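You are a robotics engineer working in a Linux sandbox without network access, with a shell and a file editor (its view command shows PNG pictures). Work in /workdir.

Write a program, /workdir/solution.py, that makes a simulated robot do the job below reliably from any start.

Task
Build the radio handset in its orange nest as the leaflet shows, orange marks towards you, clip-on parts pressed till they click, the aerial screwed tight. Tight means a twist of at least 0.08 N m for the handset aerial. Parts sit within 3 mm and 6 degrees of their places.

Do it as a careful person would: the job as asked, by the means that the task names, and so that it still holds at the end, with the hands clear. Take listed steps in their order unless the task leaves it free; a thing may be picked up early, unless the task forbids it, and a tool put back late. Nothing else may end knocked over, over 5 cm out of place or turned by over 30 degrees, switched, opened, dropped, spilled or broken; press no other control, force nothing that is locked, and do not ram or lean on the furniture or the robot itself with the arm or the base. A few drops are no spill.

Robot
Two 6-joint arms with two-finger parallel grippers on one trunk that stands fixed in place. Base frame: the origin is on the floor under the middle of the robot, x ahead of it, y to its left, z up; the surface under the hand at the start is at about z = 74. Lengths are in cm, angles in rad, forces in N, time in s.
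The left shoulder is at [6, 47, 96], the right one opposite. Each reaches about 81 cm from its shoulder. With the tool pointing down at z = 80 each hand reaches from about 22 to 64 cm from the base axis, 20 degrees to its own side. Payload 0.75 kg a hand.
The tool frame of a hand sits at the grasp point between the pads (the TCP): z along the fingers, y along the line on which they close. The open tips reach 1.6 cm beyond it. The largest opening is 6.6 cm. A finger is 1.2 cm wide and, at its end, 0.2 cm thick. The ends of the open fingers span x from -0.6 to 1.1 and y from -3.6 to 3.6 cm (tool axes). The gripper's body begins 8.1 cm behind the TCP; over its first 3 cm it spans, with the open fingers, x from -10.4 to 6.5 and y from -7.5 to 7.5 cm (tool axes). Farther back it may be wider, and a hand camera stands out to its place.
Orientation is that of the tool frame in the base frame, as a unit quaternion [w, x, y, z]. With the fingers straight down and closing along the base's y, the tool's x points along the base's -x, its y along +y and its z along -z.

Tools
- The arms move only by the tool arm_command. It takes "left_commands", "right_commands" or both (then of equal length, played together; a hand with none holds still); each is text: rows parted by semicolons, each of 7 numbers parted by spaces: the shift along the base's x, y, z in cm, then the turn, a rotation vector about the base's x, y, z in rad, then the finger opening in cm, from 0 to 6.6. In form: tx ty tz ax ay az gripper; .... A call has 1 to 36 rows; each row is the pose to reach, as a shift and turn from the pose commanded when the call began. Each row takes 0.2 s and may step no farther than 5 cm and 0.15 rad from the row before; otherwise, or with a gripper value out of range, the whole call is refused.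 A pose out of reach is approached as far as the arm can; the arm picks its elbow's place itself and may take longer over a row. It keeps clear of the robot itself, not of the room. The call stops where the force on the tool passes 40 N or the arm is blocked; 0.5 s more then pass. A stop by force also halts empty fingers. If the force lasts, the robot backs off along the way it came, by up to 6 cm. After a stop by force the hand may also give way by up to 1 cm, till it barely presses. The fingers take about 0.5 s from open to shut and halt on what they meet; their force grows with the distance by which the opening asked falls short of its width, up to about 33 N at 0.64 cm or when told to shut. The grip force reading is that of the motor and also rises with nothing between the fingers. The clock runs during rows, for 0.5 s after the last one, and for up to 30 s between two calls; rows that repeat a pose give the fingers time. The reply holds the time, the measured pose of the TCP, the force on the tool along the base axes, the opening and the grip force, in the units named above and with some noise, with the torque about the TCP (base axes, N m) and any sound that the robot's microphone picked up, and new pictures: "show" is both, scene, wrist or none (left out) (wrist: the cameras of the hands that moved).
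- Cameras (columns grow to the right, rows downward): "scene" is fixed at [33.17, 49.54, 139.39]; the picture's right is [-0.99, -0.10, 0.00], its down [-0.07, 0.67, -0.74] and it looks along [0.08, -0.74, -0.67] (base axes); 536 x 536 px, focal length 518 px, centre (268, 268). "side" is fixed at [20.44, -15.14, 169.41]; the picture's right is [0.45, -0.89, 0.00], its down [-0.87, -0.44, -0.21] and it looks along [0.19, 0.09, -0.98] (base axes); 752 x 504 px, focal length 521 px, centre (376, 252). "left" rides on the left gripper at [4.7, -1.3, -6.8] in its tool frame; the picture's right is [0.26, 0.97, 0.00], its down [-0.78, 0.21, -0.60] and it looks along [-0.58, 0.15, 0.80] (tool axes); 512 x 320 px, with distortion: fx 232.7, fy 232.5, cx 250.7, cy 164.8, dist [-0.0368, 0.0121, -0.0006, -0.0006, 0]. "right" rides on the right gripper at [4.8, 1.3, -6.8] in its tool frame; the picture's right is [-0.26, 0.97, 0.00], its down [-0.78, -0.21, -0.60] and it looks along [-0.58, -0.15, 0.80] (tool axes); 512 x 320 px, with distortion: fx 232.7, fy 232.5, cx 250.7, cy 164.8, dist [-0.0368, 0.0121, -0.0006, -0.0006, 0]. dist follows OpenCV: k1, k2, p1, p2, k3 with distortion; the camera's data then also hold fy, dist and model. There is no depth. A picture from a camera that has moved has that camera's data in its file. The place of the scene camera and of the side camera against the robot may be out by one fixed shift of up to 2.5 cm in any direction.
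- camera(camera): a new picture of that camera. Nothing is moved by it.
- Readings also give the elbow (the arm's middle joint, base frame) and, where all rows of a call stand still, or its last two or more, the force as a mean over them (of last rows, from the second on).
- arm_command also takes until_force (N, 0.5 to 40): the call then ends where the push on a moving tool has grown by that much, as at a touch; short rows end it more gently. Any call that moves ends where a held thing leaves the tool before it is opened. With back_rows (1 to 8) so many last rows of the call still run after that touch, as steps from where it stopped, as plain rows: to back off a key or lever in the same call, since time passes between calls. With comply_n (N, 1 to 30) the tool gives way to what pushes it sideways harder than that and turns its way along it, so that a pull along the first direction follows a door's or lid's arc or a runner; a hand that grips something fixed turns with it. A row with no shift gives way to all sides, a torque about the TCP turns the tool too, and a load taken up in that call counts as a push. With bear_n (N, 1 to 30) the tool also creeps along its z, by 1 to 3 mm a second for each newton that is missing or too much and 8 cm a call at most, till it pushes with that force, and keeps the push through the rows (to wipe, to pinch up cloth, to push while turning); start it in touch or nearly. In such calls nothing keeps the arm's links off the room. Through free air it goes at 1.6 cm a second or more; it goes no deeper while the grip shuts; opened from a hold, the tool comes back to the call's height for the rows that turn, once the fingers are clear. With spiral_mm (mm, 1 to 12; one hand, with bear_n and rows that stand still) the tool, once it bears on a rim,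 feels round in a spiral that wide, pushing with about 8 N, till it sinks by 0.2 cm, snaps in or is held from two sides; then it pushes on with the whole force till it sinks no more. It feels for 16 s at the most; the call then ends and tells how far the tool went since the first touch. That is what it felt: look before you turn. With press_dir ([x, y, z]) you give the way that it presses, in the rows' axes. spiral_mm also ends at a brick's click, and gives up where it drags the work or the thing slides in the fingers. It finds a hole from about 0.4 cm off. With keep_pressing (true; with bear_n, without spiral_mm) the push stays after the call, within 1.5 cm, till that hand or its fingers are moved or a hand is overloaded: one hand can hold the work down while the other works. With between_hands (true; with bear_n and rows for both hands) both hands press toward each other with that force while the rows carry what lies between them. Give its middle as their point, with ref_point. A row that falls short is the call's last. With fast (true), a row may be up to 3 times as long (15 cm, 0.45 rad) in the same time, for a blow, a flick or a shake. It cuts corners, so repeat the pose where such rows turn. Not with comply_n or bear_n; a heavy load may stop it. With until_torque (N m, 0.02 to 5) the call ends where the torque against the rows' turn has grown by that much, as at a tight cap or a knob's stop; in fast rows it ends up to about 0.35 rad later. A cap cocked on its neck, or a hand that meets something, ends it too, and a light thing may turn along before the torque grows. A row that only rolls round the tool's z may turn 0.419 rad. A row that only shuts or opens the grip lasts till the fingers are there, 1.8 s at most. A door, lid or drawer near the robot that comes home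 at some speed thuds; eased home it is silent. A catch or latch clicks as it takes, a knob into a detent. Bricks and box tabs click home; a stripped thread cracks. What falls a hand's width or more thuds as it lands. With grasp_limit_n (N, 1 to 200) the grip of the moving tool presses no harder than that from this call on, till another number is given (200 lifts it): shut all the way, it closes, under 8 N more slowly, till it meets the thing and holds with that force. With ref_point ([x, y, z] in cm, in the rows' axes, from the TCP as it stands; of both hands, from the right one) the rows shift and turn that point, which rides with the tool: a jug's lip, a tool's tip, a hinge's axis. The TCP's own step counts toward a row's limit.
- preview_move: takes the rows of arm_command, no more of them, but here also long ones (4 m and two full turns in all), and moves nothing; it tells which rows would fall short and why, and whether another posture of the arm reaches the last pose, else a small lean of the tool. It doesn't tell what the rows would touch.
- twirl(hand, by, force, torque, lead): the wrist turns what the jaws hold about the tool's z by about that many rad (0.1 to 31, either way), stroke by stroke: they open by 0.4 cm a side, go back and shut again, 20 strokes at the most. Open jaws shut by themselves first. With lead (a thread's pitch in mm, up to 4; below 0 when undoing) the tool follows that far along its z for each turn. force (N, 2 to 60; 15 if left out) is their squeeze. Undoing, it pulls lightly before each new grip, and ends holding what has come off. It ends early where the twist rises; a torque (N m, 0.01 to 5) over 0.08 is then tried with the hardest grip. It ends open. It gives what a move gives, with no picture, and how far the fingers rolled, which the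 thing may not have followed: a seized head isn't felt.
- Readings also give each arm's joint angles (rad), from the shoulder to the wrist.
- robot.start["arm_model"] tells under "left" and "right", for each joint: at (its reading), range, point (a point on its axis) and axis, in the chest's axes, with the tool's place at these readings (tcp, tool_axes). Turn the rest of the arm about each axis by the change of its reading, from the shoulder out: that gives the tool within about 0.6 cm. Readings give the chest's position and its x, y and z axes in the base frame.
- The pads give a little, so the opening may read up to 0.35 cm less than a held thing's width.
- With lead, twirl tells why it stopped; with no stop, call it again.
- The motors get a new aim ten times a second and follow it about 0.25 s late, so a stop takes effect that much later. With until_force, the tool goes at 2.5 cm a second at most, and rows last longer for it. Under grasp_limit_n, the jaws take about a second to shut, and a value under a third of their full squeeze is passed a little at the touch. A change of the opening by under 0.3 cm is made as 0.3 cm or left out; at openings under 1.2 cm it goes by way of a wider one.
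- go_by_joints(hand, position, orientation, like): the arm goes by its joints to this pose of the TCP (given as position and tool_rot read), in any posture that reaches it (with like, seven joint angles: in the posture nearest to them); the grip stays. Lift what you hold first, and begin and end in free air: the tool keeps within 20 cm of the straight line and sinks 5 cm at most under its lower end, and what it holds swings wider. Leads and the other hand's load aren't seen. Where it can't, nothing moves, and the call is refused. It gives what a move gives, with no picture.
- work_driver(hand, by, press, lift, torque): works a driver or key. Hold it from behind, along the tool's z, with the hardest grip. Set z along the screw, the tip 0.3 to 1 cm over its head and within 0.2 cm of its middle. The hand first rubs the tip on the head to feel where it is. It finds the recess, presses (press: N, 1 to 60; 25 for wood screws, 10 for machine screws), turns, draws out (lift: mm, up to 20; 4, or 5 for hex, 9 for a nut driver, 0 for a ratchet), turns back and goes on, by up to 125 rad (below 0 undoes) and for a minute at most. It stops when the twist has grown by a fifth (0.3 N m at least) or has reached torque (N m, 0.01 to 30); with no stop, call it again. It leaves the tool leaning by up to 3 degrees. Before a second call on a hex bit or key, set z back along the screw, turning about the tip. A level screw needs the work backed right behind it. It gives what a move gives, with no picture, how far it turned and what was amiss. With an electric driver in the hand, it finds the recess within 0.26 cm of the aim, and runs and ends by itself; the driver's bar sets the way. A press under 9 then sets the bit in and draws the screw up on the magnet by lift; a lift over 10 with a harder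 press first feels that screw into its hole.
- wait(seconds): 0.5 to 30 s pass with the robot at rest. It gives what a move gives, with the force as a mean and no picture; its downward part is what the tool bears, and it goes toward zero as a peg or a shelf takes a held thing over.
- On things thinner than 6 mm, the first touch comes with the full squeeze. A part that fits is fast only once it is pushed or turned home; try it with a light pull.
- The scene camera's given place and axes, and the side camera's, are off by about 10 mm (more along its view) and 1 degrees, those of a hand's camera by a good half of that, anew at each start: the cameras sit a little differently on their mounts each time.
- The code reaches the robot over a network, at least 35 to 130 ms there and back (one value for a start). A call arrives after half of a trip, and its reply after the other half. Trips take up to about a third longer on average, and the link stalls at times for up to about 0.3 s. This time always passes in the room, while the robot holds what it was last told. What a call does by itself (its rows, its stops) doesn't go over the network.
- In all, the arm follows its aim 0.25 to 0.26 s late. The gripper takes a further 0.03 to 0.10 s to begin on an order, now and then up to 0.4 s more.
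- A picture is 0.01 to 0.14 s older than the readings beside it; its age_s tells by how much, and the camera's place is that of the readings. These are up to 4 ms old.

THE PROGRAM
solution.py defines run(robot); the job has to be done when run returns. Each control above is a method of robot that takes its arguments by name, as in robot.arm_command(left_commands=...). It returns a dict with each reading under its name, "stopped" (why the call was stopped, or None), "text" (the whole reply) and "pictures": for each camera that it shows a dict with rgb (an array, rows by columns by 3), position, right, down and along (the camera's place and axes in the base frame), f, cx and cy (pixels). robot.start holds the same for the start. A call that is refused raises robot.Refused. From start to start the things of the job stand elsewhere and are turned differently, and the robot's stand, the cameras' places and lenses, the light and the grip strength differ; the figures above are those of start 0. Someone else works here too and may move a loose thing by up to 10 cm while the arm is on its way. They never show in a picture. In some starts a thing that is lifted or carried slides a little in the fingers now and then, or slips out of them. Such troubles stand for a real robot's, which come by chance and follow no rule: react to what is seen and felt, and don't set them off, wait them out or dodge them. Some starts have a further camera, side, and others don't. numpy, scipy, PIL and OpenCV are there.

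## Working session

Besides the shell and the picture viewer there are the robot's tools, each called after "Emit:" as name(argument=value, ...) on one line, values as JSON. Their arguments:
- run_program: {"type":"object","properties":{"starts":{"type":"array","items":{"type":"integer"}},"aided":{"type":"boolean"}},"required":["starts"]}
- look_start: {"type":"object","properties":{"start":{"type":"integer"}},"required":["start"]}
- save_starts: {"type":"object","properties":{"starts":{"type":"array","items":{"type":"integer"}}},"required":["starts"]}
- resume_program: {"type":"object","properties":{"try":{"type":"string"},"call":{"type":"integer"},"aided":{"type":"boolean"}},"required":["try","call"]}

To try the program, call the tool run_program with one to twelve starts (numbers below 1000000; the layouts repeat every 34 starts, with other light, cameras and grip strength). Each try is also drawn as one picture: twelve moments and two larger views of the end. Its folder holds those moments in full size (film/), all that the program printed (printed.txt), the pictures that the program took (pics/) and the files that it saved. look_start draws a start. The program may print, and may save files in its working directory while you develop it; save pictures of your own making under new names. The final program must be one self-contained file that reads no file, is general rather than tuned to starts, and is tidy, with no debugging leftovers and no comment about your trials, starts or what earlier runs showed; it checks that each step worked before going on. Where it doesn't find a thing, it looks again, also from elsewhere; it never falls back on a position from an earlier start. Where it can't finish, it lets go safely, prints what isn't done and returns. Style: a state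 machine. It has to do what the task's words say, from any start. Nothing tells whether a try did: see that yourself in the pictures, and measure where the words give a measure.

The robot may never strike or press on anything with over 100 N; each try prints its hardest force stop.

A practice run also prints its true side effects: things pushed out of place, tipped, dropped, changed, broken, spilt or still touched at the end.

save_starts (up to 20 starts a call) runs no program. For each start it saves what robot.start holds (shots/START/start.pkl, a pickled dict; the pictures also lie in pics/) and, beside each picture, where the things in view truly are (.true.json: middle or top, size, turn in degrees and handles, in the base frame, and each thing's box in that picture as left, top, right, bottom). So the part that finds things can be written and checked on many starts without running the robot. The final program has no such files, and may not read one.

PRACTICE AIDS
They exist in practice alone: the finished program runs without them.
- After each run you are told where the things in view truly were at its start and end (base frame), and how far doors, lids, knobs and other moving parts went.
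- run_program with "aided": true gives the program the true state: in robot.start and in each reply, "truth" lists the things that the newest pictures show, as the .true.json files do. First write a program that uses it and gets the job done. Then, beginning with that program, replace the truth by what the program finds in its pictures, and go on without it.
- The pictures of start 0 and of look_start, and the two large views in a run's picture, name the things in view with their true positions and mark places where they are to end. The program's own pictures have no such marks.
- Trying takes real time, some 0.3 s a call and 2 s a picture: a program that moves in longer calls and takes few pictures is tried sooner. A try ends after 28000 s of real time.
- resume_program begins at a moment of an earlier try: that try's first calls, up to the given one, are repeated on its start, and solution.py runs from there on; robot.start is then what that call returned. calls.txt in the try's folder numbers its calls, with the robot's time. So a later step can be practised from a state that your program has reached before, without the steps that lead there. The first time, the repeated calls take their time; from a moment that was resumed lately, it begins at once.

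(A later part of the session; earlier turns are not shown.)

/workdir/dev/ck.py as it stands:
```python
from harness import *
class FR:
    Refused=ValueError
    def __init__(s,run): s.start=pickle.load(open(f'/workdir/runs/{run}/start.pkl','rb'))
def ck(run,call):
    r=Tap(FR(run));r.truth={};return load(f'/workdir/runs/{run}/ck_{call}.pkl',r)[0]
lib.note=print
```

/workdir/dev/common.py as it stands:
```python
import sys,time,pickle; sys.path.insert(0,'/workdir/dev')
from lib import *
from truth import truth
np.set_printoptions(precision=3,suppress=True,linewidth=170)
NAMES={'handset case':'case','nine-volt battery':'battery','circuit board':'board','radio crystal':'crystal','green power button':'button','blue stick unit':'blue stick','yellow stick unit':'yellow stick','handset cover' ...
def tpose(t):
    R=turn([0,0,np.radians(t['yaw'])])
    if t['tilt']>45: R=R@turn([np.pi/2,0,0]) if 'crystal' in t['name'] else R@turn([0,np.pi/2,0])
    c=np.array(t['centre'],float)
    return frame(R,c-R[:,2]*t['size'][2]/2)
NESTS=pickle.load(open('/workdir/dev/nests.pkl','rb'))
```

```bash
cd /workdir; cat src/80_build.py; cat dev/harness.py; cat dev/pf3.py; cat dev/bl.py
```

```text
# ---------------------------------------------------------------- the job


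class Step(Enum):
    SURVEY = auto()
    CHOOSE = auto()
    SEARCH = auto()
    LOCATE = auto()
    PLAN = auto()
    PICK = auto()
    LAY = auto()
    INSERT = auto()
    TURN_OVER = auto()
    SCREW = auto()
    RELEASE = auto()
    PRESS = auto()
    VERIFY = auto()
    REVIEW = auto()
    PRESS_AGAIN = auto()
    RECOVER = auto()
    FINISH = auto()
    DONE = auto()


class Job:
    """The state machine. Each step is a method that gives the next step, or raises a setback."""

    MOST_SETBACKS, MOST_PICKS, MOST_SEARCHES, MOST_DEAD_ENDS = 40, 16, 6, 4

    def __init__(self, robot):
        self.robot, self.worker = robot, Worker(robot)
        self.scene, self.foreman = self.worker.scene, Foreman(self.worker.scene, self.worker.hands)
        self.part = self.move = self.hand = None
        self.surveyed = self.last_move = self.home = self.tight = False
        self.setbacks = self.recoveries = self.dead_ends = self.failed_picks = 0
        self.picks, self.searches, self.unclipped = Counter(), Counter(), []

    def advance(self, step):
        try:
            return getattr(self, step.name.lower())()
        except (Setback, self.robot.Refused) as trouble:
            print(f'Setback in {step.name}: {trouble}')
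            self.setbacks += 1
            if step in (Step.PICK, Step.INSERT, Step.SCREW):
                self.part.mishaps.append(self.hand.pose)
            return Step.RECOVER if self.setbacks < self.MOST_SETBACKS else Step.FINISH

    def survey(self):
        worker = self.worker
        for hand in worker.hands.values():
            hand.arm.regain()
        views = [view for side in SIDES for view in worker.calibrate(side)]
        bench = worker.finder.region()
        worker.pick_out(worker.look_over(bench, 24, views, 12), self.scene.parts, bench)
        self.surveyed = True
        return Step.CHOOSE

    def choose(self):
        """What has to be found out before the next move. A part that is not due yet may stay lost for now."""
        loose = self.foreman.loose()
        if self.unclipped:
            return Step.PRESS_AGAIN
        if not loose or any(hand.arm.popped for hand in self.worker.hands.values()):
            return Step.REVIEW
        for self.part in loose:
            if self.part.known and self.part.doubted:
                return Step.LOCATE
        self.part = loose[0]
        if self.picks[self.part] >= self.MOST_PICKS or not self.part.known and self.searches[self.part] >= self.MOST_SEARCHES:
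            return Step.FINISH
        if not self.part.known or any(not part.known and self.searches[part] < 2 for part in loose):
            return Step.SEARCH
        return Step.PLAN if self.part.sure else Step.LOCATE

    def search(self):
        lost = [part for part in self.foreman.loose() if not part.known]
        self.searches.update(lost)
        self.worker.search(lost, max(self.searches[part] for part in lost))
        self.worker.false_leads = [(part, place) for part, place in self.worker.false_leads if part.known]
        return Step.CHOOSE

    def locate(self):
        part = self.part
        if self.worker.inspect(part):
            self.searches[part] = 0
            part.caught &= np.linalg.norm(self.scene.offset(part) * [3, 3, 0, 1, 1, 0.3]) < 0.6
        else:
            self.give_up_place(f'The {part.name} is not where it was thought to be.')
        return Step.CHOOSE

    def give_up_place(self, reason):
        """The part is to be sought anew, and first elsewhere."""
        print(reason)
        self.worker.false_leads.append((self.part, self.part.middle))
        self.scene.lose(self.part)
        self.failed_picks = 0

    def plan(self):
        self.part, moves = self.foreman.next_moves({part for part, count in self.picks.items() if count > 3})
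        note('   plan', self.part.name, [(move.side, round(float(move.cost), 1), round(float(np.degrees(np.arcsin(move.drop[2, 0]))))) for move in moves])
        if not moves or self.failed_picks >= 3:
            self.dead_ends += not moves
            self.give_up_place(f'The {self.part.name} cannot be taken from where it seems to be.')
            return Step.CHOOSE if self.dead_ends < self.MOST_DEAD_ENDS else Step.FINISH
        self.move, self.last_move = moves[0], len(moves) == 1
        return Step.PICK if self.part.sure else Step.LOCATE

    def pick(self):
        self.picks[self.part] += 1
        self.failed_picks += 1
        self.hand = self.worker.hands[self.move.side]
        if not self.worker.take(self.worker.use(self.move.side), self.part, self.move):
            return Step.CHOOSE
        self.failed_picks = 0
        if self.part.caught:
            return Step.SCREW
        self.worker.lift(self.hand)
        return Step.INSERT if self.last_move else Step.LAY

    def lay(self):
        self.worker.put_down(self.hand, self.move)
        return Step.CHOOSE

    def insert(self):
        self.home = False
        try:
            self.worker.seek(self.hand, self.move)
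        except Setback:
            if not (self.hand.holding and self.hand.arm.clicked):
                raise
        self.home = self.part.joint == 'loose' or self.part.joint == 'clip' and self.hand.arm.clicked
        return Step.TURN_OVER if self.part.name == 'crystal' and not self.home else Step.RELEASE

    def turn_over(self):
        self.worker.turn_over(self.hand, self.move.grasp)
        return Step.CHOOSE

    def screw(self):
        self.tight, self.home = self.worker.screw(self.hand), True
        return Step.RELEASE

    def release(self):
        """A thread that has only caught is gripped anew, in the way that is best for turning."""
        self.worker.leave(self.hand)
        return Step.VERIFY if self.home else Step.CHOOSE if self.part.caught else Step.PRESS

    def press(self):
        try:
            self.worker.push(self.hand, self.part)
        except Setback:
            if not self.hand.arm.clicked:
                raise
            self.worker.come_free(self.hand, self.move)
        self.home = self.hand.arm.clicked
        return Step.VERIFY

    def verify(self):
        """A click shows that a clip is home; any other part has to be seen at its seat."""
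        part = self.part
        part.fitted = self.home and (part.joint == 'clip' or self.worker.sits(part))
        if not part.fitted:
            part.sure = False
            raise Setback(f'the {part.name} is not home')
        print(f'The {part.name} is fitted.')
        return Step.CHOOSE

    def review(self):
        """Looks the handset over: at the end, and after a pop, which tells that a clip has come undone."""
        missing, popped = self.worker.missing(self.scene.exposed), False
        for hand in self.worker.hands.values():
            popped, hand.arm.popped = popped or hand.arm.popped, False
        for part in missing:
            print(f'The {part.name} is no longer at its seat.')
            self.scene.lose(part)
        if popped and not missing:
            self.unclipped = [part for part in self.scene.exposed if part.joint == 'clip']
        return Step.CHOOSE if self.unclipped or self.foreman.loose() else Step.FINISH

    def press_again(self):
        self.hand.arm.clicked = False
        self.worker.push(self.worker.use(self.hand.side), self.unclipped.pop())
        if self.hand.arm.clicked:
            self.unclipped = []
        return Step.CHOOSE

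    def recover(self):
        self.recoveries += 1
        for hand in self.worker.hands.values():
            if self.recoveries > 2:
                self.worker.set_down(hand)
            self.worker.come_free(hand, self.move)
        self.recoveries = 0
        return Step.CHOOSE if self.surveyed else Step.SURVEY

    def finish(self):
        for side, hand in self.worker.hands.items():
            for action in (lambda: self.worker.come_free(hand, self.move), lambda: self.worker.set_down(hand), lambda: self.worker.park(side)):
                with suppress(Setback, self.robot.Refused):
                    action()
        undone = [part.name for part in self.foreman.loose()]
        if undone:
            print(f'Not fitted: {", ".join(undone)}.')
        else:
            print('The handset is built.' if self.tight else 'All parts are fitted, but the aerial was not felt to be tight.')
        return Step.DONE


def run(robot):
    job, step = Job(robot), Step.SURVEY
    while step is not Step.DONE:
        step = job.advance(step)
import sys,os; sys.path.insert(0,'/workdir/dev')
from common import *
import lib,traceback,builtins
def _note(*w):
    with open('notes.txt','a') as f: print(*w,file=f)
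lib.note=note=_note
lib.print=lambda *w:(_note('>>',*w),builtins.print(*w) if 'fitted.' not in w[0] else None)
class Tap:
    def __init__(s,robot,n=0,start=None): s._r=robot;s.n=n;s.start=start or robot.start;s.Refused=robot.Refused;s.truth={};s.t=0;s.grab(robot.start)
    def grab(s,r):
        s.t=r.get('t',s.t)
        for t in r.get('truth') or []:
            if t['name'] in NAMES: s.truth[NAMES[t['name']]]=t
    def __getattr__(s,k):
        f=getattr(s._r,k)
        def g(**a):
            try: r=f(**a)
            except s.Refused as e: s.n+=1;note('   REFUSED',e);raise
            s.n+=1;s.grab(r)
            with open('replies.txt','a') as f_: print('#',s.n,k,{x:y for x,y in a.items() if 'commands' not in x},'\n'+'\n'.join(l for l in r['text'].split('\n') if not l.startswith(('chest','truth')))[:1500],file=f_)
            with open('bat.txt','a') as f_:
                tr={NAMES.get(t['name']):t for t in r.get('truth') or []}
                if 'case' in tr: print(s.n,round(s.t,1),k[:4],*[(*tr[n]['centre'],tr[n]['yaw'],tr[n]['tilt']) for n in('case','battery') if n in tr],file=f_)
            if r.get('stopped'): note('   STOP',r['stopped'][:90])
            if r.get('heard'): note('   HEARD',r['heard'])
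            return r
        return g
SHAPES={'nest':nest_shape(),**{p.name:p.shape for p in kit()}}
def save(job,step,tag):
    ids={id(b.shape):b.name for b in job.scene.named.values()};ids[id(job.robot)]='robot';ids.update({id(h.arm.reply):'reply' for h in job.worker.hands.values()})
    class P(pickle.Pickler):
        def persistent_id(s,o): return ids.get(id(o))
    with open(f'ck_{tag}.pkl','wb') as f: P(f).dump((job,step.name,job.robot.truth))
def load(path,robot):
    class U(pickle.Unpickler):
        def persistent_load(s,k): return robot if k=='robot' else robot._r.start if k=='reply' else SHAPES[k]
    job,step,tr=U(open(path,'rb')).load()
    for p in [Body('nest',SHAPES['nest'],2,(UPRIGHT,)),*kit()]:
        b=job.scene.named[p.name]
        for k,v in p.__dict__.items():
            if k in('seat','entry','holds','slack','faint','clear_share') or k not in b.__dict__: b.__dict__[k]=v
    job.__dict__.setdefault('recoveries',0);job.__dict__.setdefault('tight',False);job.__dict__.setdefault('dead_ends',0);job.__dict__.setdefault('failed_picks',0);job.scene.nest.fitted=True;job.__dict__.setdefault('unclipped',[]);[h.arm.__dict__.setdefault('popped',False) for h in job.worker.hands.values()]
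    robot.truth={**tr,**robot.truth};return job,Step[step]
TAP=[None]
_take=Scene.take_in
def take_in(self,view,only=None):
    pri={b.name:view.sees(b) for b in self.others(view,None)}
    m=_take(self,view,only)
    if TAP[0]:
        pickle.dump(dict(joints=view.joints,side=view.hand.side,mount=view.hand.calibration.mount,width=view.width,cam=view.pose,prior=pri,post={b.name:view.sees(b) for b in self.others(view,None)},merits={b.name:x for b,x in m.items()},held=view.hand.load and view.hand.load.name,meta=view.meta),open('v%03d.pkl'%view.call,'wb'))
        note('   [v%03d]'%view.call)
    return m
Scene.take_in=take_in
_init=HandView.__init__
def init(self,picture,hand,width): _init(self,picture,hand,width);self.meta={k:v for k,v in picture.items() if k!='rgb'};self.call=TAP[0].n if TAP[0] else 0
HandView.__init__=init
def versus(job):
    out=[]
    for p in job.scene.parts:
        t=job.robot.truth.get(p.name)
        if t and p.known: out.append('%s %s'%(p.name,(p.middle-t['centre']).round(1)))
        else: out.append(p.name+' ?')
    note('   vs truth',' '.join(out))
def play(robot,run=None,call=0,until=None,step=None):
    if run:
        src=f'/workdir/runs/{run}';robot=Tap(robot,call,pickle.load(open(src+'/start.pkl','rb')));job,at=load(f'{src}/ck_{call}.pkl',robot)
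    else:
        robot=Tap(robot);job,at=Job(robot),Step.SURVEY
    step=Step[step] if step else at
    pickle.dump(robot.start,open('start.pkl','wb'));TAP[0]=robot
    while step is not Step.DONE:
        if step.name!='CHOOSE': note('==',step.name,job.part.name if job.part else '','call',robot.n,'t',round(robot.t),'cpu',round(time.process_time()))
        if step.name not in('PLAN','VERIFY'): save(job,step,robot.n)
        if until and until(job,step): break
        before=step
        try: step=job.advance(step)
        except Exception: note(traceback.format_exc());builtins.print('CRASH',traceback.format_exc()[-200:]);return
        if before.name=='SURVEY': versus(job)
        if before.name=='VERIFY' and (t:=robot.truth.get(job.part.name)): note('   truth',t['centre'],t['yaw'],t['tilt'])
# pf3.py RUN ck part : why no grasp
from rv import *
def why(job,part,pose,relief,slack=1.0,seat=False):
    hands=list(job.worker.hands.values());pl=Planner(part,hands,slack)
    r=pl.rate(pose,relief,seat=seat,skews=(0.,) if seat else SKEWS);print('best by hand',(r.costs+pl.costs).min(axis=1).round(1),'n',np.isfinite(r.costs).sum(axis=1))
    tools=((pose@part.turns())[:,None]@pl.poses);W=np.broadcast_to(pl.widths,tools.shape[:2]);ok=(np.abs(tools[...,2,1])<.15)&(tools[...,2,2]<-.5);tools=tools[ok];W=W[ok]
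    for h in hands:
        q,c=h.postures(tools,2);f=np.isfinite(c);print(h.side,'reachable',f.sum(),'of',len(f))
        seen=set()
        for k in np.argsort(c):
            if not f[k]: break
            key=(round(np.degrees(np.arcsin(tools[k][2,0]))),round(np.degrees(heading(tools[k]))/30))
            if key in seen: continue
            seen.add(key)
            same=[j for j in np.flatnonzero(f) if (round(np.degrees(np.arcsin(tools[j][2,0]))),round(np.degrees(heading(tools[j]))/30))==key and W[j]==W[k]]
            R=np.array([relief.headroom(tools[same],p,m[0]*slack) for p,m in zip(gripper_points(round(W[k],1),round(min(W[k]+1,6.6),1)),CLEARANCES)]).T
            j=(R-[m[1]*slack for m in CLEARANCES]).min(axis=1).argmax()
            P=apply(tools[same[j]],gripper_points(round(W[k],1),round(min(W[k]+1,6.6),1))[2]);w=(P[:,2]-relief.height(P,.9*slack)).argmin()
            print('  tilt,head',key,'cost %.1f'%c[same[j]],'room',R[j].round(1),'worst body pt',apply(inverse(tools[same[j]]),P[w]).round(1),P[w].round(1))
            if len(seen)>7: break
if __name__=='__main__':
    job=fix(ck(sys.argv[1],int(sys.argv[2])));p=job.scene.named[sys.argv[3]];sc=job.scene;print(p.middle,np.degrees(heading(p.pose)),'nest',sc.nest.middle)
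    sl=float(sys.argv[4]) if len(sys.argv)>4 else 1.
    print('source');why(job,p,p.pose,sc.relief(without=[p]),sl)
    print('seat');why(job,p,sc.seat_of(p),sc.relief(without=[p]),sl,True)
# bl.py RUN... : battery offset over time, with the step
import sys,re,glob,numpy as np
for a in sys.argv[1:]:
  for d in sorted(glob.glob(f'/workdir/runs/{a}*')):
    steps=[(int(m[3]),m[1],m[2]) for m in re.finditer(r'== (\w+) (.*?) ?call (\d+)',open(d+'/notes.txt').read())]
    rows=[]
    for l in open(d+'/bat.txt'):
        v=[float(x) for x in re.findall(r'-?\d+\.?\d*',l)]
        if len(v)==12 and abs(v[7]-v[2])<.3 and abs(v[8]-v[3])<.5 and v[9]<76: rows.append((int(v[0]),v[3]-v[8],v[3]))
    print(d.split('/')[-1]);out=[]
    for (c,s,p),(c2,_,_) in zip(steps,steps[1:]):
        x=[r[1] for r in rows if c<r[0]<=c2]
        if x and s in('INSERT','RELEASE','SCREW','PRESS','TURN_OVER','RECOVER','PRESS_AGAIN') or s=='PICK' and p=='aerial' and x: out.append('%s%s:%s'%(s[0].lower() if s!='PRESS' else 'P',''.join(w[:2].title() for w in p.split()),''.join('%d'%round(10*k) if k>-.05 else '-' for k in x)))
    print('  ',' '.join(out))
```

```bash
cd /workdir/dev; python3 bl.py 044 045; grep -n "stroke\|back\|sweep" ../runs/045_start90/notes.txt | head -70; diff /workdir/tmp/70_work.bak ../src/70_work.py
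```

```text
044_start76
   iBa:00 rBa:000 iBo:00000 rBo:--- iCr:-0000000 tCr:000000 iCr:0--0011--0001001001100000 rCr:000 iBu:0001 rBu:11 iBlSt:1111110 rBlSt:011 PBlSt:11111111 rBlSt:1 iBlSt:111222 rBlSt:222 iYeSt:21222 rYeSt:111 iCo:1112221 rCo:122 pAe:222222 iAe:22222 rAe:222 pAe:2222222 sAe:222223322332332332223332332333333332333333332222 rAe:222 iLe:2332 rLe:233 iBlCa:3333 rBlCa:222 iYeCa:22322 rYeCa:333
044_start84
   iBa:20 rBa:11 iBo:110010 rBo:111 iCr:1000 rCr:000 iBu:0000000000000000000000000000-0-00-000000000000 rBu:000000 iBu:00-0 rBu:000 iBlSt:00000 rBlSt:000 iYeSt:000-000 rYeSt:000 iCo:000000000 rCo:000 pAe:000000 iAe:0000 rAe:00 pAe:00001 sAe:1111110011111111111111211211121322332222333332233 rAe:3333 iLe:3443 rLe:333 iBlCa:33433 rBlCa:333 iYeCa:3333 rYeCa:333
044_start88
   iBa:20 rBa:00 iBo:000--- rBo:000 iCr:0000000 tCr:000000 iCr:0-000 rCr:000 rBu:0
044_start90
   iBa:10 rBa:000 iBo:00-000--0 rBo:-00 iCr:0000000 tCr:000000 iCr:000- rCr:--- iBu:---0 rBu:000 iBlSt:00000 rBlSt:000 iYeSt:0003 rYeSt:333 iCo:33334333444 rCo:444 pAe:44444 iAe:44443 rAe:333 pAe:33333 sAe:4333433333333234333333333334332232223223323333222 rAe:2333 iLe:3333 rLe:333 iBlCa:3333 rBlCa:333 iYeCa:333333 rYeCa:333
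044_start95
   iBa:330 rBa:000 iBo:00000 rBo:0-- rCr:- iCr:-0-- rCr:--0 iBu:0000 rBu:000 iBlSt:00000 rBlSt:000 iYeSt:00000--- rYeSt:000 iCo:0000000 rCo:000 pAe:00000 iAe:000- rAe:00 pAe:00000 sAe:00000000000000000000000000100000000001100000100100 rAe:0000 iLe:0000 rLe:100 iBlCa:000000 rBlCa:000 iYeCa:000000 rYeCa:011
044_start97
   iBa:110 rBa:000 iBo:0000-000 rBo:000 iCr:0----00 tCr:000000 iCr:00000 rCr:000 iBu:000 rBu:000000 iBu:00000 rBu:0-- iBlSt:-1110 rBlSt:011 iYeSt:11111110 rYeSt:011 iCo:1111110 rCo:111 pAe:11111 iAe:111111 rAe:111 pAe:1111 sAe:111100111100011101011100000111111100000-00000-000---00-000- rAe:-000 iLe:0000- rLe:--- iBlCa:--00 rBlCa:000 iYeCa:000-- rYeCa:---
045_start90
   sAe:4443333333333333332232232233333333333322332322322322232222222 rAe:222
2:   sweep 0.8000000000000003 -0.5999999999999999
3:   stroke 0.59 0.6 [ 0.05  0.16 -0.02  0.09] [0. 0. 0. 0.]  
4:   back [0.08 0.   0.38]
5:   stroke 1.4 2.0 [ 0.02  0.03 -0.24  0.08] [0. 0. 0. 0.]  
6:   back [ 0.03 -0.11  0.27]
7:   stroke 1.4 3.4 [0.13 0.05 0.27 0.11] [ 0.09 -0.04  0.4   0.03]  balked
8:   back [ 0.18  0.07 -0.38]
9:   stroke 0.69 4.1 [ 0.02  0.16 -0.18  0.1 ] [-0.01  0.07 -0.04  0.02] firm 
10:   back [-0.04 -0.27  0.43]
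11:   stroke 1.4 5.5 [0.14 0.11 0.42 0.11] [0.1  0.01 0.56 0.03]  balked
12:   back [ 0.02 -0.1  -0.37]
13:   stroke 0.69 6.2 [ 0.02  0.15 -0.37  0.14] [-0.02  0.06 -0.23  0.06] firm 
14:   back [-0.   -0.21  0.39]
15:   stroke 1.4 7.6 [0.06 0.05 0.17 0.09] [ 0.02 -0.05  0.3   0.01]  balked
16:   back [-0.06 -0.13 -0.37]
17:   stroke 0.7 8.3 [ 0.01  0.12 -0.36  0.13] [-0.03  0.03 -0.23  0.05] firm 
18:   back [ 0.01 -0.26  0.3 ]
19:   stroke 1.4 9.7 [0.06 0.03 0.3  0.13] [ 0.02 -0.06  0.44  0.05]  balked
20:   back [-0.08  0.02 -0.37]
21:   stroke 0.7 10.4 [ 0.1  -0.11  0.24  0.11] [ 0.06 -0.2   0.37  0.03] firm balked
22:   back [-0.02 -0.09 -0.39]
23:   stroke 0.7 11.1 [ 0.03 -0.01 -0.35  0.11] [-0.01 -0.1  -0.21  0.03] firm 
24:   back [-0.06 -0.25  0.48]
25:   stroke 1.39 12.5 [0.11 0.06 0.08 0.12] [ 0.07 -0.03  0.21  0.04]  
26:   back [ 0.17 -0.17  0.23]
27:   stroke 1.4 13.9 [ 0.09 -0.14  0.05  0.11] [ 0.04 -0.2   0.08  0.02]  
28:   back [ 0.07 -0.2   0.17]
29:   stroke 1.4 15.3 [ 0.1  -0.04  0.13  0.08] [ 0.02 -0.08  0.11 -0.02]  
30:   back [ 0.02 -0.18  0.09]
31:   stroke 1.39 16.7 [ 0.08 -0.02  0.07  0.09] [-0.01 -0.04  0.01  0.  ]  
32:   back [ 0.02 -0.3   0.1 ]
33:   stroke 1.4 18.1 [0.13 0.04 0.12 0.14] [0.03 0.05 0.06 0.05]  
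34:   back [ 0.04  0.03 -0.39]
35:   stroke 0.69 18.8 [ 0.09 -0.    0.03  0.19] [-0.01  0.01 -0.05  0.08] firm 
36:   back [ 0.08  0.04 -0.38]
37:   stroke 0.69 19.5 [ 0.05  0.28 -0.16  0.27] [-0.05  0.3  -0.23  0.16] firm balked
38:   back [-0.1  -0.19 -0.28]
39:   stroke 0.69 20.1 [ 0.05  0.33 -0.33  0.25] [-0.05  0.34 -0.41  0.14] firm balked
11a12,14
> GRAB, DRAG = 0.15, 3.0
> 
> 
260c263,264
<         start, firm, balks, lift, free = 0.0, False, 0, 0.15, []
---
>         way = self.scene.named['case'].pose[:3, 0]
>         start, firm, balks, trim, free = 0.0, False, 0, 0.15 * Z + GRAB * way, []
263c267
<             arm.send(hand.orbit(pose, axis, start, last, 7.0), 0.0, grasp_limit_n=25 if firm else 13,
---
>             arm.send([aim + arm.give(arm.joints, -DRAG * way) for aim in hand.orbit(pose, axis, start, last, 7.0)], 0.0, grasp_limit_n=25 if firm else 13,
278c282
<             still, back = arm.aim_for(arm.joints, 0), hand.orbit(raised(pose, lift), axis, start - went, again)
---
>             still, back = arm.aim_for(arm.joints, 0), hand.orbit(shift(*trim) @ pose, axis + trim, start - went, again)
280c284
<             start, lift = again, np.clip(lift - 0.4 * hand.miss(pose, foot)[2], -0.3, 0.6)
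---
>             start, trim = again, np.clip(trim - 0.4 * (hand.miss(pose, foot) - GRAB * way), -0.4, [0.4, 0.4, 0.6])
282c286
<             hand.settle(spun(pose, start, axis), 0.25, foot, tries=3)
---
>             hand.settle(shift(*GRAB * way) @ spun(pose, start, axis), 0.25, foot, tries=3)
```

```bash
cd /workdir/dev; head -5 ../runs/045_start90/bat.txt; awk '$1>=250' ../runs/045_start90/bat.txt | head -70; cat bt.py
```

```text
251 791.2 arm_ (51.6, 7.1, 75.4, -90.0, 0) (51.6, 6.7, 75.8, -90.0, 0)
252 794.8 arm_ (51.6, 7.1, 75.4, -90.0, 0) (51.6, 6.7, 75.8, -90.0, 0)
253 795.6 arm_ (51.6, 7.1, 75.4, -90.0, 0) (51.6, 6.7, 75.8, -90.0, 0)
254 797.0 arm_ (51.6, 7.0, 75.4, -90.0, 1) (51.6, 6.7, 75.9, -90.0, 1)
255 801.5 arm_ (51.6, 7.1, 75.4, -90.0, 0) (51.6, 6.8, 75.8, -90.0, 0)
251 791.2 arm_ (51.6, 7.1, 75.4, -90.0, 0) (51.6, 6.7, 75.8, -90.0, 0)
252 794.8 arm_ (51.6, 7.1, 75.4, -90.0, 0) (51.6, 6.7, 75.8, -90.0, 0)
253 795.6 arm_ (51.6, 7.1, 75.4, -90.0, 0) (51.6, 6.7, 75.8, -90.0, 0)
254 797.0 arm_ (51.6, 7.0, 75.4, -90.0, 1) (51.6, 6.7, 75.9, -90.0, 1)
255 801.5 arm_ (51.6, 7.1, 75.4, -90.0, 0) (51.6, 6.8, 75.8, -90.0, 0)
256 805.1 arm_ (51.7, 7.0, 75.4, -90.0, 0) (51.7, 6.7, 75.8, -90.0, 0)
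257 806.5 arm_ (51.8, 6.9, 75.4, -90.0, 0) (51.7, 6.6, 75.9, -90.0, 0)
258 811.8 arm_ (51.7, 7.1, 75.4, -90.0, 0) (51.7, 6.8, 75.8, -90.0, 0)
259 814.4 arm_ (51.8, 6.9, 75.4, -90.0, 0) (51.7, 6.6, 75.8, -90.0, 0)
260 815.2 arm_ (51.7, 6.9, 75.4, -90.0, 0) (51.7, 6.6, 75.8, -90.0, 0)
261 816.4 arm_ (51.7, 6.9, 75.4, -90.0, 0) (51.7, 6.6, 75.8, -90.0, 0)
262 819.5 arm_ (51.6, 7.1, 75.4, -90.0, 0) (51.6, 6.8, 75.8, -90.0, 0)
263 823.1 arm_ (51.8, 6.9, 75.4, -90.0, 0) (51.7, 6.6, 75.8, -90.0, 0)
264 824.3 arm_ (51.8, 6.9, 75.4, -90.0, 0) (51.8, 6.6, 75.9, -90.0, 0)
265 828.5 arm_ (51.7, 7.1, 75.4, -90.0, 0) (51.7, 6.8, 75.8, -90.0, 0)
266 830.9 arm_ (51.8, 6.9, 75.4, -90.0, 0) (51.7, 6.6, 75.8, -90.0, 0)
267 832.1 arm_ (51.6, 7.0, 75.4, -90.0, 0) (51.6, 6.7, 75.9, -90.0, 0)
268 835.1 arm_ (51.6, 7.1, 75.4, -90.0, 0) (51.6, 6.8, 75.8, -90.0, 0)
269 838.6 arm_ (51.8, 6.9, 75.4, -90.0, 0) (51.7, 6.7, 75.8, -90.0, 0)
270 839.8 arm_ (51.8, 6.9, 75.4, -90.0, 0) (51.7, 6.7, 75.8, -90.0, 0)
271 844.6 arm_ (51.6, 7.1, 75.4, -90.0, 0) (51.6, 6.8, 75.8, -90.0, 0)
272 847.3 arm_ (51.7, 6.9, 75.4, -90.0, 0) (51.7, 6.7, 75.8, -90.0, 0)
273 848.5 arm_ (51.7, 6.9, 75.4, -90.0, 0) (51.7, 6.7, 75.9, -89.0, 0)
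274 851.5 arm_ (51.6, 7.1, 75.4, -90.0, 0) (51.6, 6.8, 75.9, -90.0, 0)
275 855.1 arm_ (51.7, 6.9, 75.4, -90.0, 0) (51.7, 6.7, 75.8, -89.0, 0)
276 856.5 arm_ (51.7, 6.9, 75.4, -90.0, 0) (51.7, 6.7, 75.8, -90.0, 0)
277 861.0 arm_ (51.6, 7.1, 75.4, -90.0, 0) (51.6, 6.8, 75.8, -90.0, 0)
278 863.6 arm_ (51.7, 7.0, 75.4, -90.0, 0) (51.6, 6.7, 75.8, -89.0, 0)
279 864.4 arm_ (51.7, 7.0, 75.4, -90.0, 0) (51.6, 6.7, 75.8, -89.0, 0)
280 865.6 arm_ (51.6, 7.0, 75.4, -90.0, 0) (51.6, 6.7, 75.9, -90.0, 0)
281 867.5 arm_ (51.6, 7.1, 75.4, -90.0, 0) (51.6, 6.8, 75.8, -90.0, 0)
282 869.9 arm_ (51.6, 7.1, 75.4, -90.0, 0) (51.6, 6.8, 75.8, -90.0, 0)
283 871.3 arm_ (51.6, 7.0, 75.4, -90.0, 1) (51.6, 6.7, 75.9, -90.0, 1)
284 874.0 arm_ (51.6, 7.1, 75.4, -90.0, 0) (51.6, 6.8, 75.9, -90.0, 0)
285 877.4 arm_ (51.7, 7.1, 75.4, -90.0, 0) (51.6, 6.8, 75.8, -90.0, 0)
286 878.2 arm_ (51.7, 7.1, 75.4, -90.0, 0) (51.6, 6.8, 75.8, -90.0, 0)
287 879.6 arm_ (51.7, 7.0, 75.4, -90.0, 0) (51.7, 6.7, 75.8, -90.0, 0)
288 884.1 arm_ (51.7, 7.1, 75.4, -90.0, 0) (51.6, 6.8, 75.8, -90.0, 0)
289 887.7 arm_ (51.7, 6.9, 75.4, -90.0, 0) (51.7, 6.7, 75.8, -90.0, 0)
290 888.9 arm_ (51.7, 6.9, 75.4, -90.0, 0) (51.7, 6.7, 75.8, -90.0, 0)
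291 893.8 arm_ (51.6, 7.1, 75.4, -90.0, 0) (51.6, 6.8, 75.8, -90.0, 0)
292 897.4 arm_ (51.7, 7.0, 75.4, -90.0, 0) (51.6, 6.7, 75.8, -90.0, 0)
293 898.6 arm_ (51.7, 6.9, 75.4, -90.0, 0) (51.6, 6.7, 75.9, -90.0, 0)
294 903.9 arm_ (51.6, 7.1, 75.4, -90.0, 0) (51.6, 6.8, 75.8, -90.0, 0)
295 907.5 arm_ (51.7, 6.9, 75.4, -90.0, 0) (51.6, 6.7, 75.8, -90.0, 0)
296 909.0 arm_ (51.7, 6.9, 75.4, -90.0, 1) (51.7, 6.7, 75.9, -90.0, 1)
297 913.8 arm_ (51.7, 7.1, 75.4, -90.0, 0) (51.6, 6.8, 75.8, -90.0, 0)
298 917.4 arm_ (51.7, 6.9, 75.4, -90.0, 0) (51.6, 6.7, 75.8, -90.0, 0)
299 918.9 arm_ (51.7, 6.9, 75.4, -90.0, 0) (51.7, 6.7, 75.8, -90.0, 0)
300 922.9 arm_ (51.7, 7.1, 75.4, -90.0, 0) (51.7, 6.8, 75.8, -90.0, 0)
301 925.7 arm_ (51.7, 6.9, 75.4, -90.0, 0) (51.7, 6.7, 75.8, -90.0, 0)
302 926.5 arm_ (51.7, 6.9, 75.4, -90.0, 0) (51.7, 6.7, 75.8, -90.0, 0)
303 927.8 arm_ (51.7, 6.9, 75.4, -90.0, 0) (51.7, 6.7, 75.9, -90.0, 0)
304 931.3 arm_ (51.7, 7.1, 75.4, -90.0, 0) (51.6, 6.8, 75.8, -90.0, 0)
305 933.7 arm_ (51.7, 6.9, 75.4, -90.0, 0) (51.7, 6.7, 75.8, -90.0, 0)
306 934.5 arm_ (51.7, 6.9, 75.4, -90.0, 0) (51.7, 6.7, 75.8, -90.0, 0)
307 935.7 arm_ (51.7, 6.9, 75.4, -90.0, 0) (51.7, 6.7, 75.9, -90.0, 0)
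308 938.4 arm_ (51.7, 7.0, 75.4, -90.0, 0) (51.7, 6.8, 75.8, -91.0, 0)
309 940.8 arm_ (51.7, 7.0, 75.4, -90.0, 0) (51.7, 6.8, 75.8, -90.0, 0)
310 942.0 arm_ (51.6, 6.9, 75.4, -90.0, 0) (51.6, 6.7, 75.8, -90.0, 0)
311 944.2 arm_ (51.7, 7.0, 75.4, -90.0, 0) (51.7, 6.8, 75.8, -91.0, 0)
312 945.1 arm_ (51.7, 7.0, 75.4, -90.0, 0) (51.7, 6.8, 75.8, -91.0, 0)
313 946.1 arm_ (51.7, 7.0, 75.4, -90.0, 0) (51.7, 6.8, 75.8, -91.0, 0)
314 947.5 arm_ (51.7, 7.0, 75.4, -90.0, 0) (51.7, 6.8, 75.8, -91.0, 0)
import sys,glob,re,pickle
from ck import *
for run in sys.argv[1:]:
    print(run);last=None
    for f in sorted(glob.glob(f'/workdir/runs/{run}/ck_*.pkl'),key=lambda f:int(re.findall(r'ck_(\d+)',f)[0])):
        class U(pickle.Unpickler):
            def persistent_load(s,k): return None
        job,step,tr=U(open(f,'rb')).load()
        if 'battery' in tr and 'case' in tr:
            cur=(tuple(tr['case']['centre']),tr['case']['yaw'],tuple(tr['battery']['centre']),tr['battery']['yaw'],tr['battery']['tilt'])
            if cur!=last: print('  ',re.findall(r'ck_(\d+)',f)[0],step,job.part and job.part.name,cur)
            last=cur
```

```bash
cd /workdir/dev; for r in 044_start90 044_start84 044_start76; do echo $r; grep "stroke\|back\|sweep" ../runs/$r/notes.txt | paste - - | cut -c1-150 | head -22; done
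```

```text
044_start90
   sweep 0.8000000000000003 -0.5999999999999999	   stroke 0.59 0.6 [ 0.08  0.02 -0.01  0.11] [0. 0. 0. 0.]  
   back [0.09 0.11 0.32]	   stroke 1.41 2.0 [ 0.09 -0.17  0.25  0.12] [0. 0. 0. 0.]  
   back [0.06 0.15 0.24]	   stroke 1.4 3.4 [ 0.11 -0.19  0.27  0.12] [ 0.03 -0.11  0.14  0.01]  
   back [0.09 0.08 0.11]	   stroke 1.4 4.8 [ 0.12 -0.12  0.07  0.11] [ 0.04  0.05 -0.18 -0.01]  
   back [0.05 0.09 0.05]	   stroke 1.4 6.2 [ 0.09 -0.1   0.08  0.11] [-0.01  0.05 -0.08 -0.  ]  
   back [ 0.06  0.18 -0.01]	   stroke 1.4 7.6 [0.11 0.03 0.03 0.06] [ 0.02  0.15 -0.05 -0.05]  
   back [0.07 0.15 0.11]	   stroke 1.4 9.0 [0.09 0.02 0.12 0.13] [-0.02  0.15  0.04  0.02]  
   back [0.19 0.14 0.09]	   stroke 1.4 10.4 [ 0.09 -0.09  0.05  0.1 ] [-0.03  0.   -0.03 -0.01]  
   back [ 0.16  0.05 -0.06]	   stroke 1.4 11.8 [ 0.06 -0.08  0.01  0.13] [-0.03  0.01 -0.06  0.02]  
   back [ 0.11  0.1  -0.05]	   stroke 1.4 13.2 [ 0.07 -0.07 -0.    0.08] [-0.02  0.01 -0.05 -0.03]  
   back [0.1  0.09 0.06]	   stroke 1.4 14.6 [ 0.06 -0.1   0.05  0.11] [-0.03 -0.02  0.02  0.01]  
   back [0.11 0.13 0.  ]	   stroke 1.4 16.0 [ 0.07 -0.06  0.03  0.16] [-0.    0.02 -0.02  0.05]  
   back [ 0.1   0.13 -0.02]	   stroke 1.4 17.4 [ 0.09 -0.1  -0.    0.12] [ 0.02 -0.01 -0.03  0.01]  
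   back [0.26 0.21 0.03]	   stroke 1.39 18.8 [ 0.07  0.02 -0.06  0.21] [ 0.01  0.1  -0.06  0.09]  
   back [ 0.2   0.28 -0.37]	   stroke 0.64 19.4 [ 0.14  0.12 -0.12 -0.24] [ 0.07  0.2  -0.12 -0.36] firm balked
   back [ 0.16  0.35 -0.41]	   stroke 0.52 19.9 [ 0.03  0.22 -0.38 -0.24] [-0.04  0.29 -0.38 -0.36] firm balked
044_start84
>> Setback in INSERT: the button does not go in	   sweep 0.7000000000000002 -0.7
   stroke 0.69 0.7 [ 0.04 -0.04 -0.03  0.15] [0. 0. 0. 0.]  	   back [0.13 0.1  0.35]
   stroke 1.39 2.1 [ 0.08 -0.1   0.27  0.15] [0. 0. 0. 0.]  	   back [0.15 0.08 0.21]
   stroke 1.39 3.5 [ 0.04 -0.08  0.14  0.13] [-0.01 -0.01  0.02 -0.02]  	   back [ 0.07  0.24 -0.01]
   stroke 1.39 4.9 [ 0.05 -0.04 -0.06  0.14] [ 0.01  0.04 -0.2  -0.01]  	   back [0.14 0.17 0.02]
   stroke 1.4 6.3 [-0.02 -0.04 -0.06  0.1 ] [-0.07  0.02 -0.12 -0.05]  	   back [0.23 0.18 0.04]
   stroke 1.4 7.7 [-0.01 -0.02 -0.23  0.12] [-0.05  0.02 -0.2  -0.02]  	   back [0.02 0.01 0.08]
   stroke 1.39 9.1 [ 0.01 -0.07  0.03  0.05] [-0.03 -0.03  0.09 -0.08]  	   back [0.07 0.08 0.01]
   stroke 1.39 10.5 [-0.03 -0.08 -0.05  0.09] [-0.03 -0.03  0.01 -0.03]  	   back [0.02 0.18 0.01]
   stroke 1.4 11.9 [-0.05 -0.06 -0.03  0.11] [-0.04 -0.01  0.03  0.01]  	   back [0.1  0.13 0.01]
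   stroke 1.39 13.2 [-0.05 -0.03 -0.07  0.14] [-0.03  0.02 -0.02  0.04]  	   back [0.1  0.08 0.01]
   stroke 1.39 14.6 [-0.04 -0.08 -0.02  0.12] [-0.02 -0.02  0.02  0.01]  	   back [-0.01  0.08  0.06]
   stroke 1.39 16.0 [-0.01  0.03  0.05  0.13] [0.03 0.1  0.08 0.02]  	   back [ 0.12  0.08 -0.01]
   stroke 1.4 17.4 [ 0.   -0.06 -0.08  0.09] [ 0.04 -0.01 -0.05 -0.03]  	   back [0.06 0.06 0.05]
   stroke 1.39 18.8 [-0.05  0.03 -0.09  0.2 ] [-0.    0.09 -0.07  0.08]  	   back [ 0.11  0.22 -0.4 ]
   stroke 0.69 19.5 [ 0.03 -0.17  0.02  0.34] [ 0.07 -0.14  0.09  0.21] firm balked	   back [ 0.01  0.18 -0.42]
   stroke 0.62 20.1 [-0.02  0.06 -0.15 -0.13] [ 0.02  0.09 -0.08 -0.26] firm balked	
044_start76
>> Setback in VERIFY: the blue stick is not home	>> Setback in PICK: the yellow stick is not where it was
   sweep 0.8000000000000003 -0.5999999999999999	   stroke 0.59 0.6 [ 0.09  0.03 -0.03  0.16] [0. 0. 0. 0.]  
   back [0.12 0.04 0.38]	   stroke 1.4 2.0 [ 0.09 -0.08  0.28  0.16] [0. 0. 0. 0.]  
   back [ 0.14 -0.11  0.16]	   stroke 1.39 3.4 [ 0.06 -0.04  0.1   0.13] [-0.03 -0.02 -0.02 -0.03]  
   back [0.12 0.04 0.17]	   stroke 1.39 4.8 [ 0.06 -0.1  -0.01  0.13] [-0.03 -0.06 -0.11 -0.03]  
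   back [0.19 0.04 0.07]	   stroke 1.4 6.2 [ 0.08 -0.24 -0.03  0.08] [ 0.   -0.18 -0.08 -0.07]  
   back [ 0.13 -0.01  0.11]	   stroke 1.39 7.6 [ 0.05 -0.08  0.04  0.12] [-0.03 -0.    0.05 -0.01]  
   back [0.11 0.02 0.07]	   stroke 1.4 9.0 [ 0.04 -0.09  0.01  0.16] [-0.02 -0.01 -0.03  0.03]  
   back [ 0.12  0.02 -0.  ]	   stroke 1.39 10.4 [ 0.05 -0.05 -0.08  0.12] [-0.01  0.04 -0.08 -0.01]  
   back [0.16 0.07 0.04]	   stroke 1.4 11.8 [ 0.07 -0.14 -0.01  0.1 ] [ 0.01 -0.05 -0.   -0.02]  
   back [0.17 0.02 0.05]	   stroke 1.39 13.1 [ 0.06 -0.14 -0.01  0.1 ] [ 0.01 -0.05  0.   -0.02]  
   back [ 0.12  0.09 -0.  ]	   stroke 1.4 14.5 [ 0.07 -0.09 -0.02  0.15] [ 0.02  0.   -0.01  0.03]  
   back [ 0.17  0.13 -0.06]	   stroke 1.4 15.9 [ 0.04 -0.12 -0.12  0.1 ] [-0.02 -0.03 -0.11 -0.02]  
   back [ 0.16 -0.01 -0.06]	   stroke 1.39 17.3 [ 0.07 -0.2  -0.11  0.1 ] [ 0.01 -0.08 -0.09  0.  ]  
   back [ 0.13 -0.    0.09]	   stroke 1.39 18.7 [ 0.05 -0.09  0.    0.16] [-0.02  0.05  0.03  0.06]  
   back [ 0.11  0.07 -0.7 ]	   stroke 0.68 19.4 [ 0.07  0.02 -0.24  0.36] [ 0.    0.14 -0.22  0.26] firm balked
   back [ 0.05  0.13 -0.62]	   stroke 0.68 20.1 [ 0.03  0.21 -0.28  0.32] [-0.03  0.33 -0.26  0.22] firm balked
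```

```bash
cd /workdir; ls runs/044_start90 | grep -v "^ck_\|^v[0-9]"; cd dev; for r in ../runs/03[4-9]* ../runs/04[04]*; do if grep -q "stroke" $r/notes.txt 2>/dev/null; then echo $(basename $r); grep "stroke" $r/notes.txt | awk '/balked/||/firm/' | cut -c1-120; fi; done
```

```text
bat.txt
calls.txt
film
film.png
notes.txt
pics
printed.txt
replies.txt
solution.py
start.pkl
034_start0
035_start0
036_start0
    note('   stroke', round(went, 2), round(part.turned, 1), felt.round(2), change.round(2), 'firm' * firm, 'balked' * i
037_start0
   stroke 0.69 19.2 [-0.04  0.04 -0.05  0.3 ] [-0.02 -0.04 -0.05  0.16] firm balked
   stroke 0.68 19.8 [-0.03  0.15 -0.24  0.29] [-0.01  0.07 -0.23  0.15] firm balked
038_start13
   stroke 0.4 19.3 [ 0.05  0.13 -0.08 -0.2 ] [-0.03  0.09 -0.01 -0.33] firm balked
   stroke 0.69 20.0 [ 0.04 -0.13 -0.38  0.21] [-0.04 -0.18 -0.31  0.08] firm balked
038_start37
   stroke 1.39 18.8 [ 0.04 -0.12 -0.04  0.25] [ 0.03 -0.05  0.08  0.15]  balked
   stroke 0.68 19.4 [-0.05  0.5  -0.51  0.25] [-0.06  0.56 -0.39  0.15] firm balked
   stroke 0.1 19.5 [-0.11  0.16 -0.5  -0.18] [-0.12  0.22 -0.37 -0.28] firm balked
   stroke 0.65 20.2 [ 0.05  0.22 -0.51 -0.25] [ 0.04  0.28 -0.38 -0.35] firm balked
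038_start57
   stroke 0.7 14.1 [ 0.15 -0.13  0.14  0.1 ] [-0.03 -0.03  0.1   0.09]  balked
   stroke 0.7 14.8 [ 0.14 -0.13  0.11  0.  ] [-0.04 -0.03  0.06 -0.01] firm 
   stroke 0.69 19.0 [ 0.09 -0.05  0.02  0.21] [-0.09  0.07 -0.06  0.15]  balked
   stroke 0.43 19.5 [ 0.02 -0.01  0.1  -0.33] [-0.16  0.11  0.02 -0.39] firm balked
   stroke 0.45 19.9 [-0.21  0.   -0.26 -0.26] [-0.39  0.12 -0.34 -0.32] firm balked
039_start36
   stroke 1.09 4.6 [0.1  0.04 0.01 0.22] [ 0.04  0.01 -0.07  0.12]  balked
   stroke 0.69 5.3 [-0.15 -0.03 -0.43  0.18] [-0.2  -0.06 -0.51  0.08] firm balked
   stroke 0.7 6.0 [-0.1  -0.03 -0.21  0.1 ] [-0.15 -0.06 -0.29  0.  ] firm balked
   stroke 0.69 6.6 [-0.04 -0.03  0.01  0.19] [-0.09 -0.06 -0.07  0.09] firm 
   stroke 1.1 7.7 [0.03 0.02 0.28 0.21] [-0.02 -0.01  0.2   0.11]  balked
   stroke 0.69 8.4 [-0.16 -0.04 -0.37  0.17] [-0.21 -0.07 -0.44  0.07] firm balked
   stroke 0.7 9.1 [-0.02 -0.01 -0.24  0.16] [-0.07 -0.04 -0.32  0.06] firm balked
   stroke 0.69 9.8 [-0.1  -0.04 -0.21  0.15] [-0.15 -0.07 -0.29  0.05] firm balked
   stroke 0.7 10.5 [-0.04  0.04  0.08  0.08] [-0.09  0.01  0.01 -0.02] firm 
   stroke 1.1 11.6 [0.13 0.17 0.55 0.07] [ 0.08  0.14  0.47 -0.03]  balked
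   stroke 0.69 12.3 [-0.17 -0.05 -0.31  0.12] [-0.22 -0.08 -0.39  0.02] firm balked
   stroke 0.7 13.0 [-0.05 -0.   -0.16  0.06] [-0.1  -0.03 -0.24 -0.04] firm 
   stroke 0.69 19.2 [-0.13 -0.03 -0.5   0.26] [-0.17 -0.08 -0.5   0.09] firm balked
   stroke 0.31 19.5 [ 0.1   0.06 -0.14 -0.19] [ 0.06  0.02 -0.14 -0.36] firm balked
   stroke 0.69 21.0 [-0.03  0.14 -0.32  0.04] [0. 0. 0. 0.] firm balked
   stroke 0.28 21.2 [ 0.02 -0.03 -0.28 -0.32] [0. 0. 0. 0.] firm balked
039_start40
   stroke 0.19 18.9 [ 0.04  0.07 -0.3  -0.25] [ 0.06 -0.07 -0.17 -0.42] firm balked
   stroke 0.15 19.0 [-0.04 -0.01 -0.38 -0.24] [-0.03 -0.14 -0.25 -0.41] firm balked
   stroke 0.3 19.3 [-0.04  0.04 -0.39 -0.23] [-0.02 -0.09 -0.25 -0.4 ] firm balked
   stroke 0.21 19.5 [-0.02  0.05 -0.3  -0.24] [-0.   -0.09 -0.16 -0.41] firm balked
040_start112
   stroke 1.4 18.9 [ 0.08 -0.08 -0.    0.29] [-0.03  0.    0.02  0.17]  balked
   stroke 0.27 19.1 [-0.    0.01 -0.07 -0.24] [-0.11  0.09 -0.06 -0.36] firm balked
   stroke 0.32 19.5 [-0.13  0.01 -0.25 -0.27] [-0.25  0.08 -0.23 -0.39] firm balked
   stroke 0.3 19.8 [-0.06  0.03 -0.12 -0.27] [-0.17  0.11 -0.1  -0.39] firm balked
040_start71
   stroke 1.4 18.8 [ 0.05  0.09 -0.05  0.21] [0.01 0.01 0.04 0.13]  balked
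   stroke 0.69 19.5 [ 0.07  0.2  -0.12  0.  ] [ 0.04  0.12 -0.02 -0.08] firm balked
   stroke 0.69 20.1 [ 0.07  0.2  -0.15  0.36] [ 0.03  0.12 -0.06  0.28] firm balked
040_start72
   stroke 1.4 18.9 [ 0.02  0.1  -0.04  0.2 ] [-0.04  0.14 -0.05  0.1 ]  balked
   stroke 0.69 19.6 [ 0.    0.09 -0.15  0.25] [-0.05  0.14 -0.16  0.15] firm balked
   stroke 0.69 20.3 [-0.03  0.36 -0.38  0.27] [-0.08  0.4  -0.39  0.17] firm balked
040_start87
   stroke 1.39 18.8 [-0.06  0.09 -0.18  0.22] [-0.01  0.1  -0.15  0.1 ]  balked
   stroke 0.45 19.2 [-0.04  0.   -0.21 -0.22] [ 0.02  0.01 -0.18 -0.34] firm balked
   stroke 0.59 19.8 [ 0.01 -0.06 -0.22 -0.25] [ 0.06 -0.05 -0.19 -0.37] firm balked
044_start76
   stroke 0.68 19.4 [ 0.07  0.02 -0.24  0.36] [ 0.    0.14 -0.22  0.26] firm balked
   stroke 0.68 20.1 [ 0.03  0.21 -0.28  0.32] [-0.03  0.33 -0.26  0.22] firm balked
044_start84
   stroke 0.69 19.5 [ 0.03 -0.17  0.02  0.34] [ 0.07 -0.14  0.09  0.21] firm balked
   stroke 0.62 20.1 [-0.02  0.06 -0.15 -0.13] [ 0.02  0.09 -0.08 -0.26] firm balked
044_start90
   stroke 0.64 19.4 [ 0.14  0.12 -0.12 -0.24] [ 0.07  0.2  -0.12 -0.36] firm balked
   stroke 0.52 19.9 [ 0.03  0.22 -0.38 -0.24] [-0.04  0.29 -0.38 -0.36] firm balked
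044_start95
   stroke 1.4 18.8 [ 0.05 -0.13  0.04  0.27] [-0.01  0.05 -0.09  0.11]  balked
   stroke 0.43 19.2 [ 0.09  0.03 -0.21 -0.25] [ 0.03  0.21 -0.34 -0.41] firm balked
   stroke 0.36 19.6 [ 0.    0.13 -0.24 -0.22] [-0.06  0.31 -0.36 -0.38] firm balked
   stroke 0.61 20.2 [ 0.05  0.43 -0.22 -0.31] [-0.01  0.61 -0.35 -0.47] firm balked
044_start97
   stroke 1.4 3.6 [0.06 0.01 0.26 0.14] [-0.02 -0.14  0.4   0.  ]  balked
   stroke 0.69 4.3 [ 0.01 -0.04 -0.    0.12] [-0.06 -0.19  0.13 -0.02] firm 
   stroke 1.39 5.7 [-0.02 -0.12 -0.01  0.14] [-0.1  -0.27  0.12  0.  ]  balked
   stroke 0.69 6.3 [-0.02 -0.11 -0.1   0.12] [-0.09 -0.26  0.03 -0.02] firm 
   stroke 1.39 7.7 [-0.04 -0.19 -0.02  0.15] [-0.11 -0.34  0.11  0.01]  balked
   stroke 0.69 8.4 [ 0.01 -0.14 -0.08  0.09] [-0.06 -0.29  0.05 -0.05] firm balked
   stroke 0.7 9.1 [ 0.09 -0.01 -0.02  0.12] [ 0.02 -0.15  0.11 -0.02] firm 
   stroke 1.39 10.5 [ 0.07 -0.09  0.06  0.19] [-0.   -0.24  0.19  0.05]  balked
   stroke 0.69 11.2 [-0.01 -0.12 -0.13  0.12] [-0.09 -0.27  0.   -0.02] firm 
   stroke 1.39 12.6 [ 0.03 -0.12  0.07  0.11] [-0.05 -0.27  0.2  -0.03]  balked
   stroke 0.7 13.3 [ 0.02 -0.08 -0.14  0.14] [-0.06 -0.23 -0.01  0.  ] firm 
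   stroke 1.39 14.7 [ 0.03 -0.13 -0.    0.12] [-0.05 -0.28  0.13 -0.02]  balked
   stroke 0.7 15.4 [-0.   -0.09 -0.05  0.14] [-0.08 -0.24  0.08  0.  ] firm 
   stroke 1.38 16.8 [ 0.   -0.06  0.1   0.16] [-0.07 -0.21  0.23  0.02]  balked
   stroke 0.69 17.4 [ 0.01 -0.13 -0.13  0.17] [-0.07 -0.28  0.    0.03] firm 
   stroke 0.43 19.3 [ 0.03 -0.05 -0.08 -0.26] [-0.04 -0.06 -0.05 -0.4 ] firm balked
   stroke 0.51 19.8 [ 0.02  0.3  -0.27 -0.33] [-0.05  0.3  -0.23 -0.47] firm balked
```

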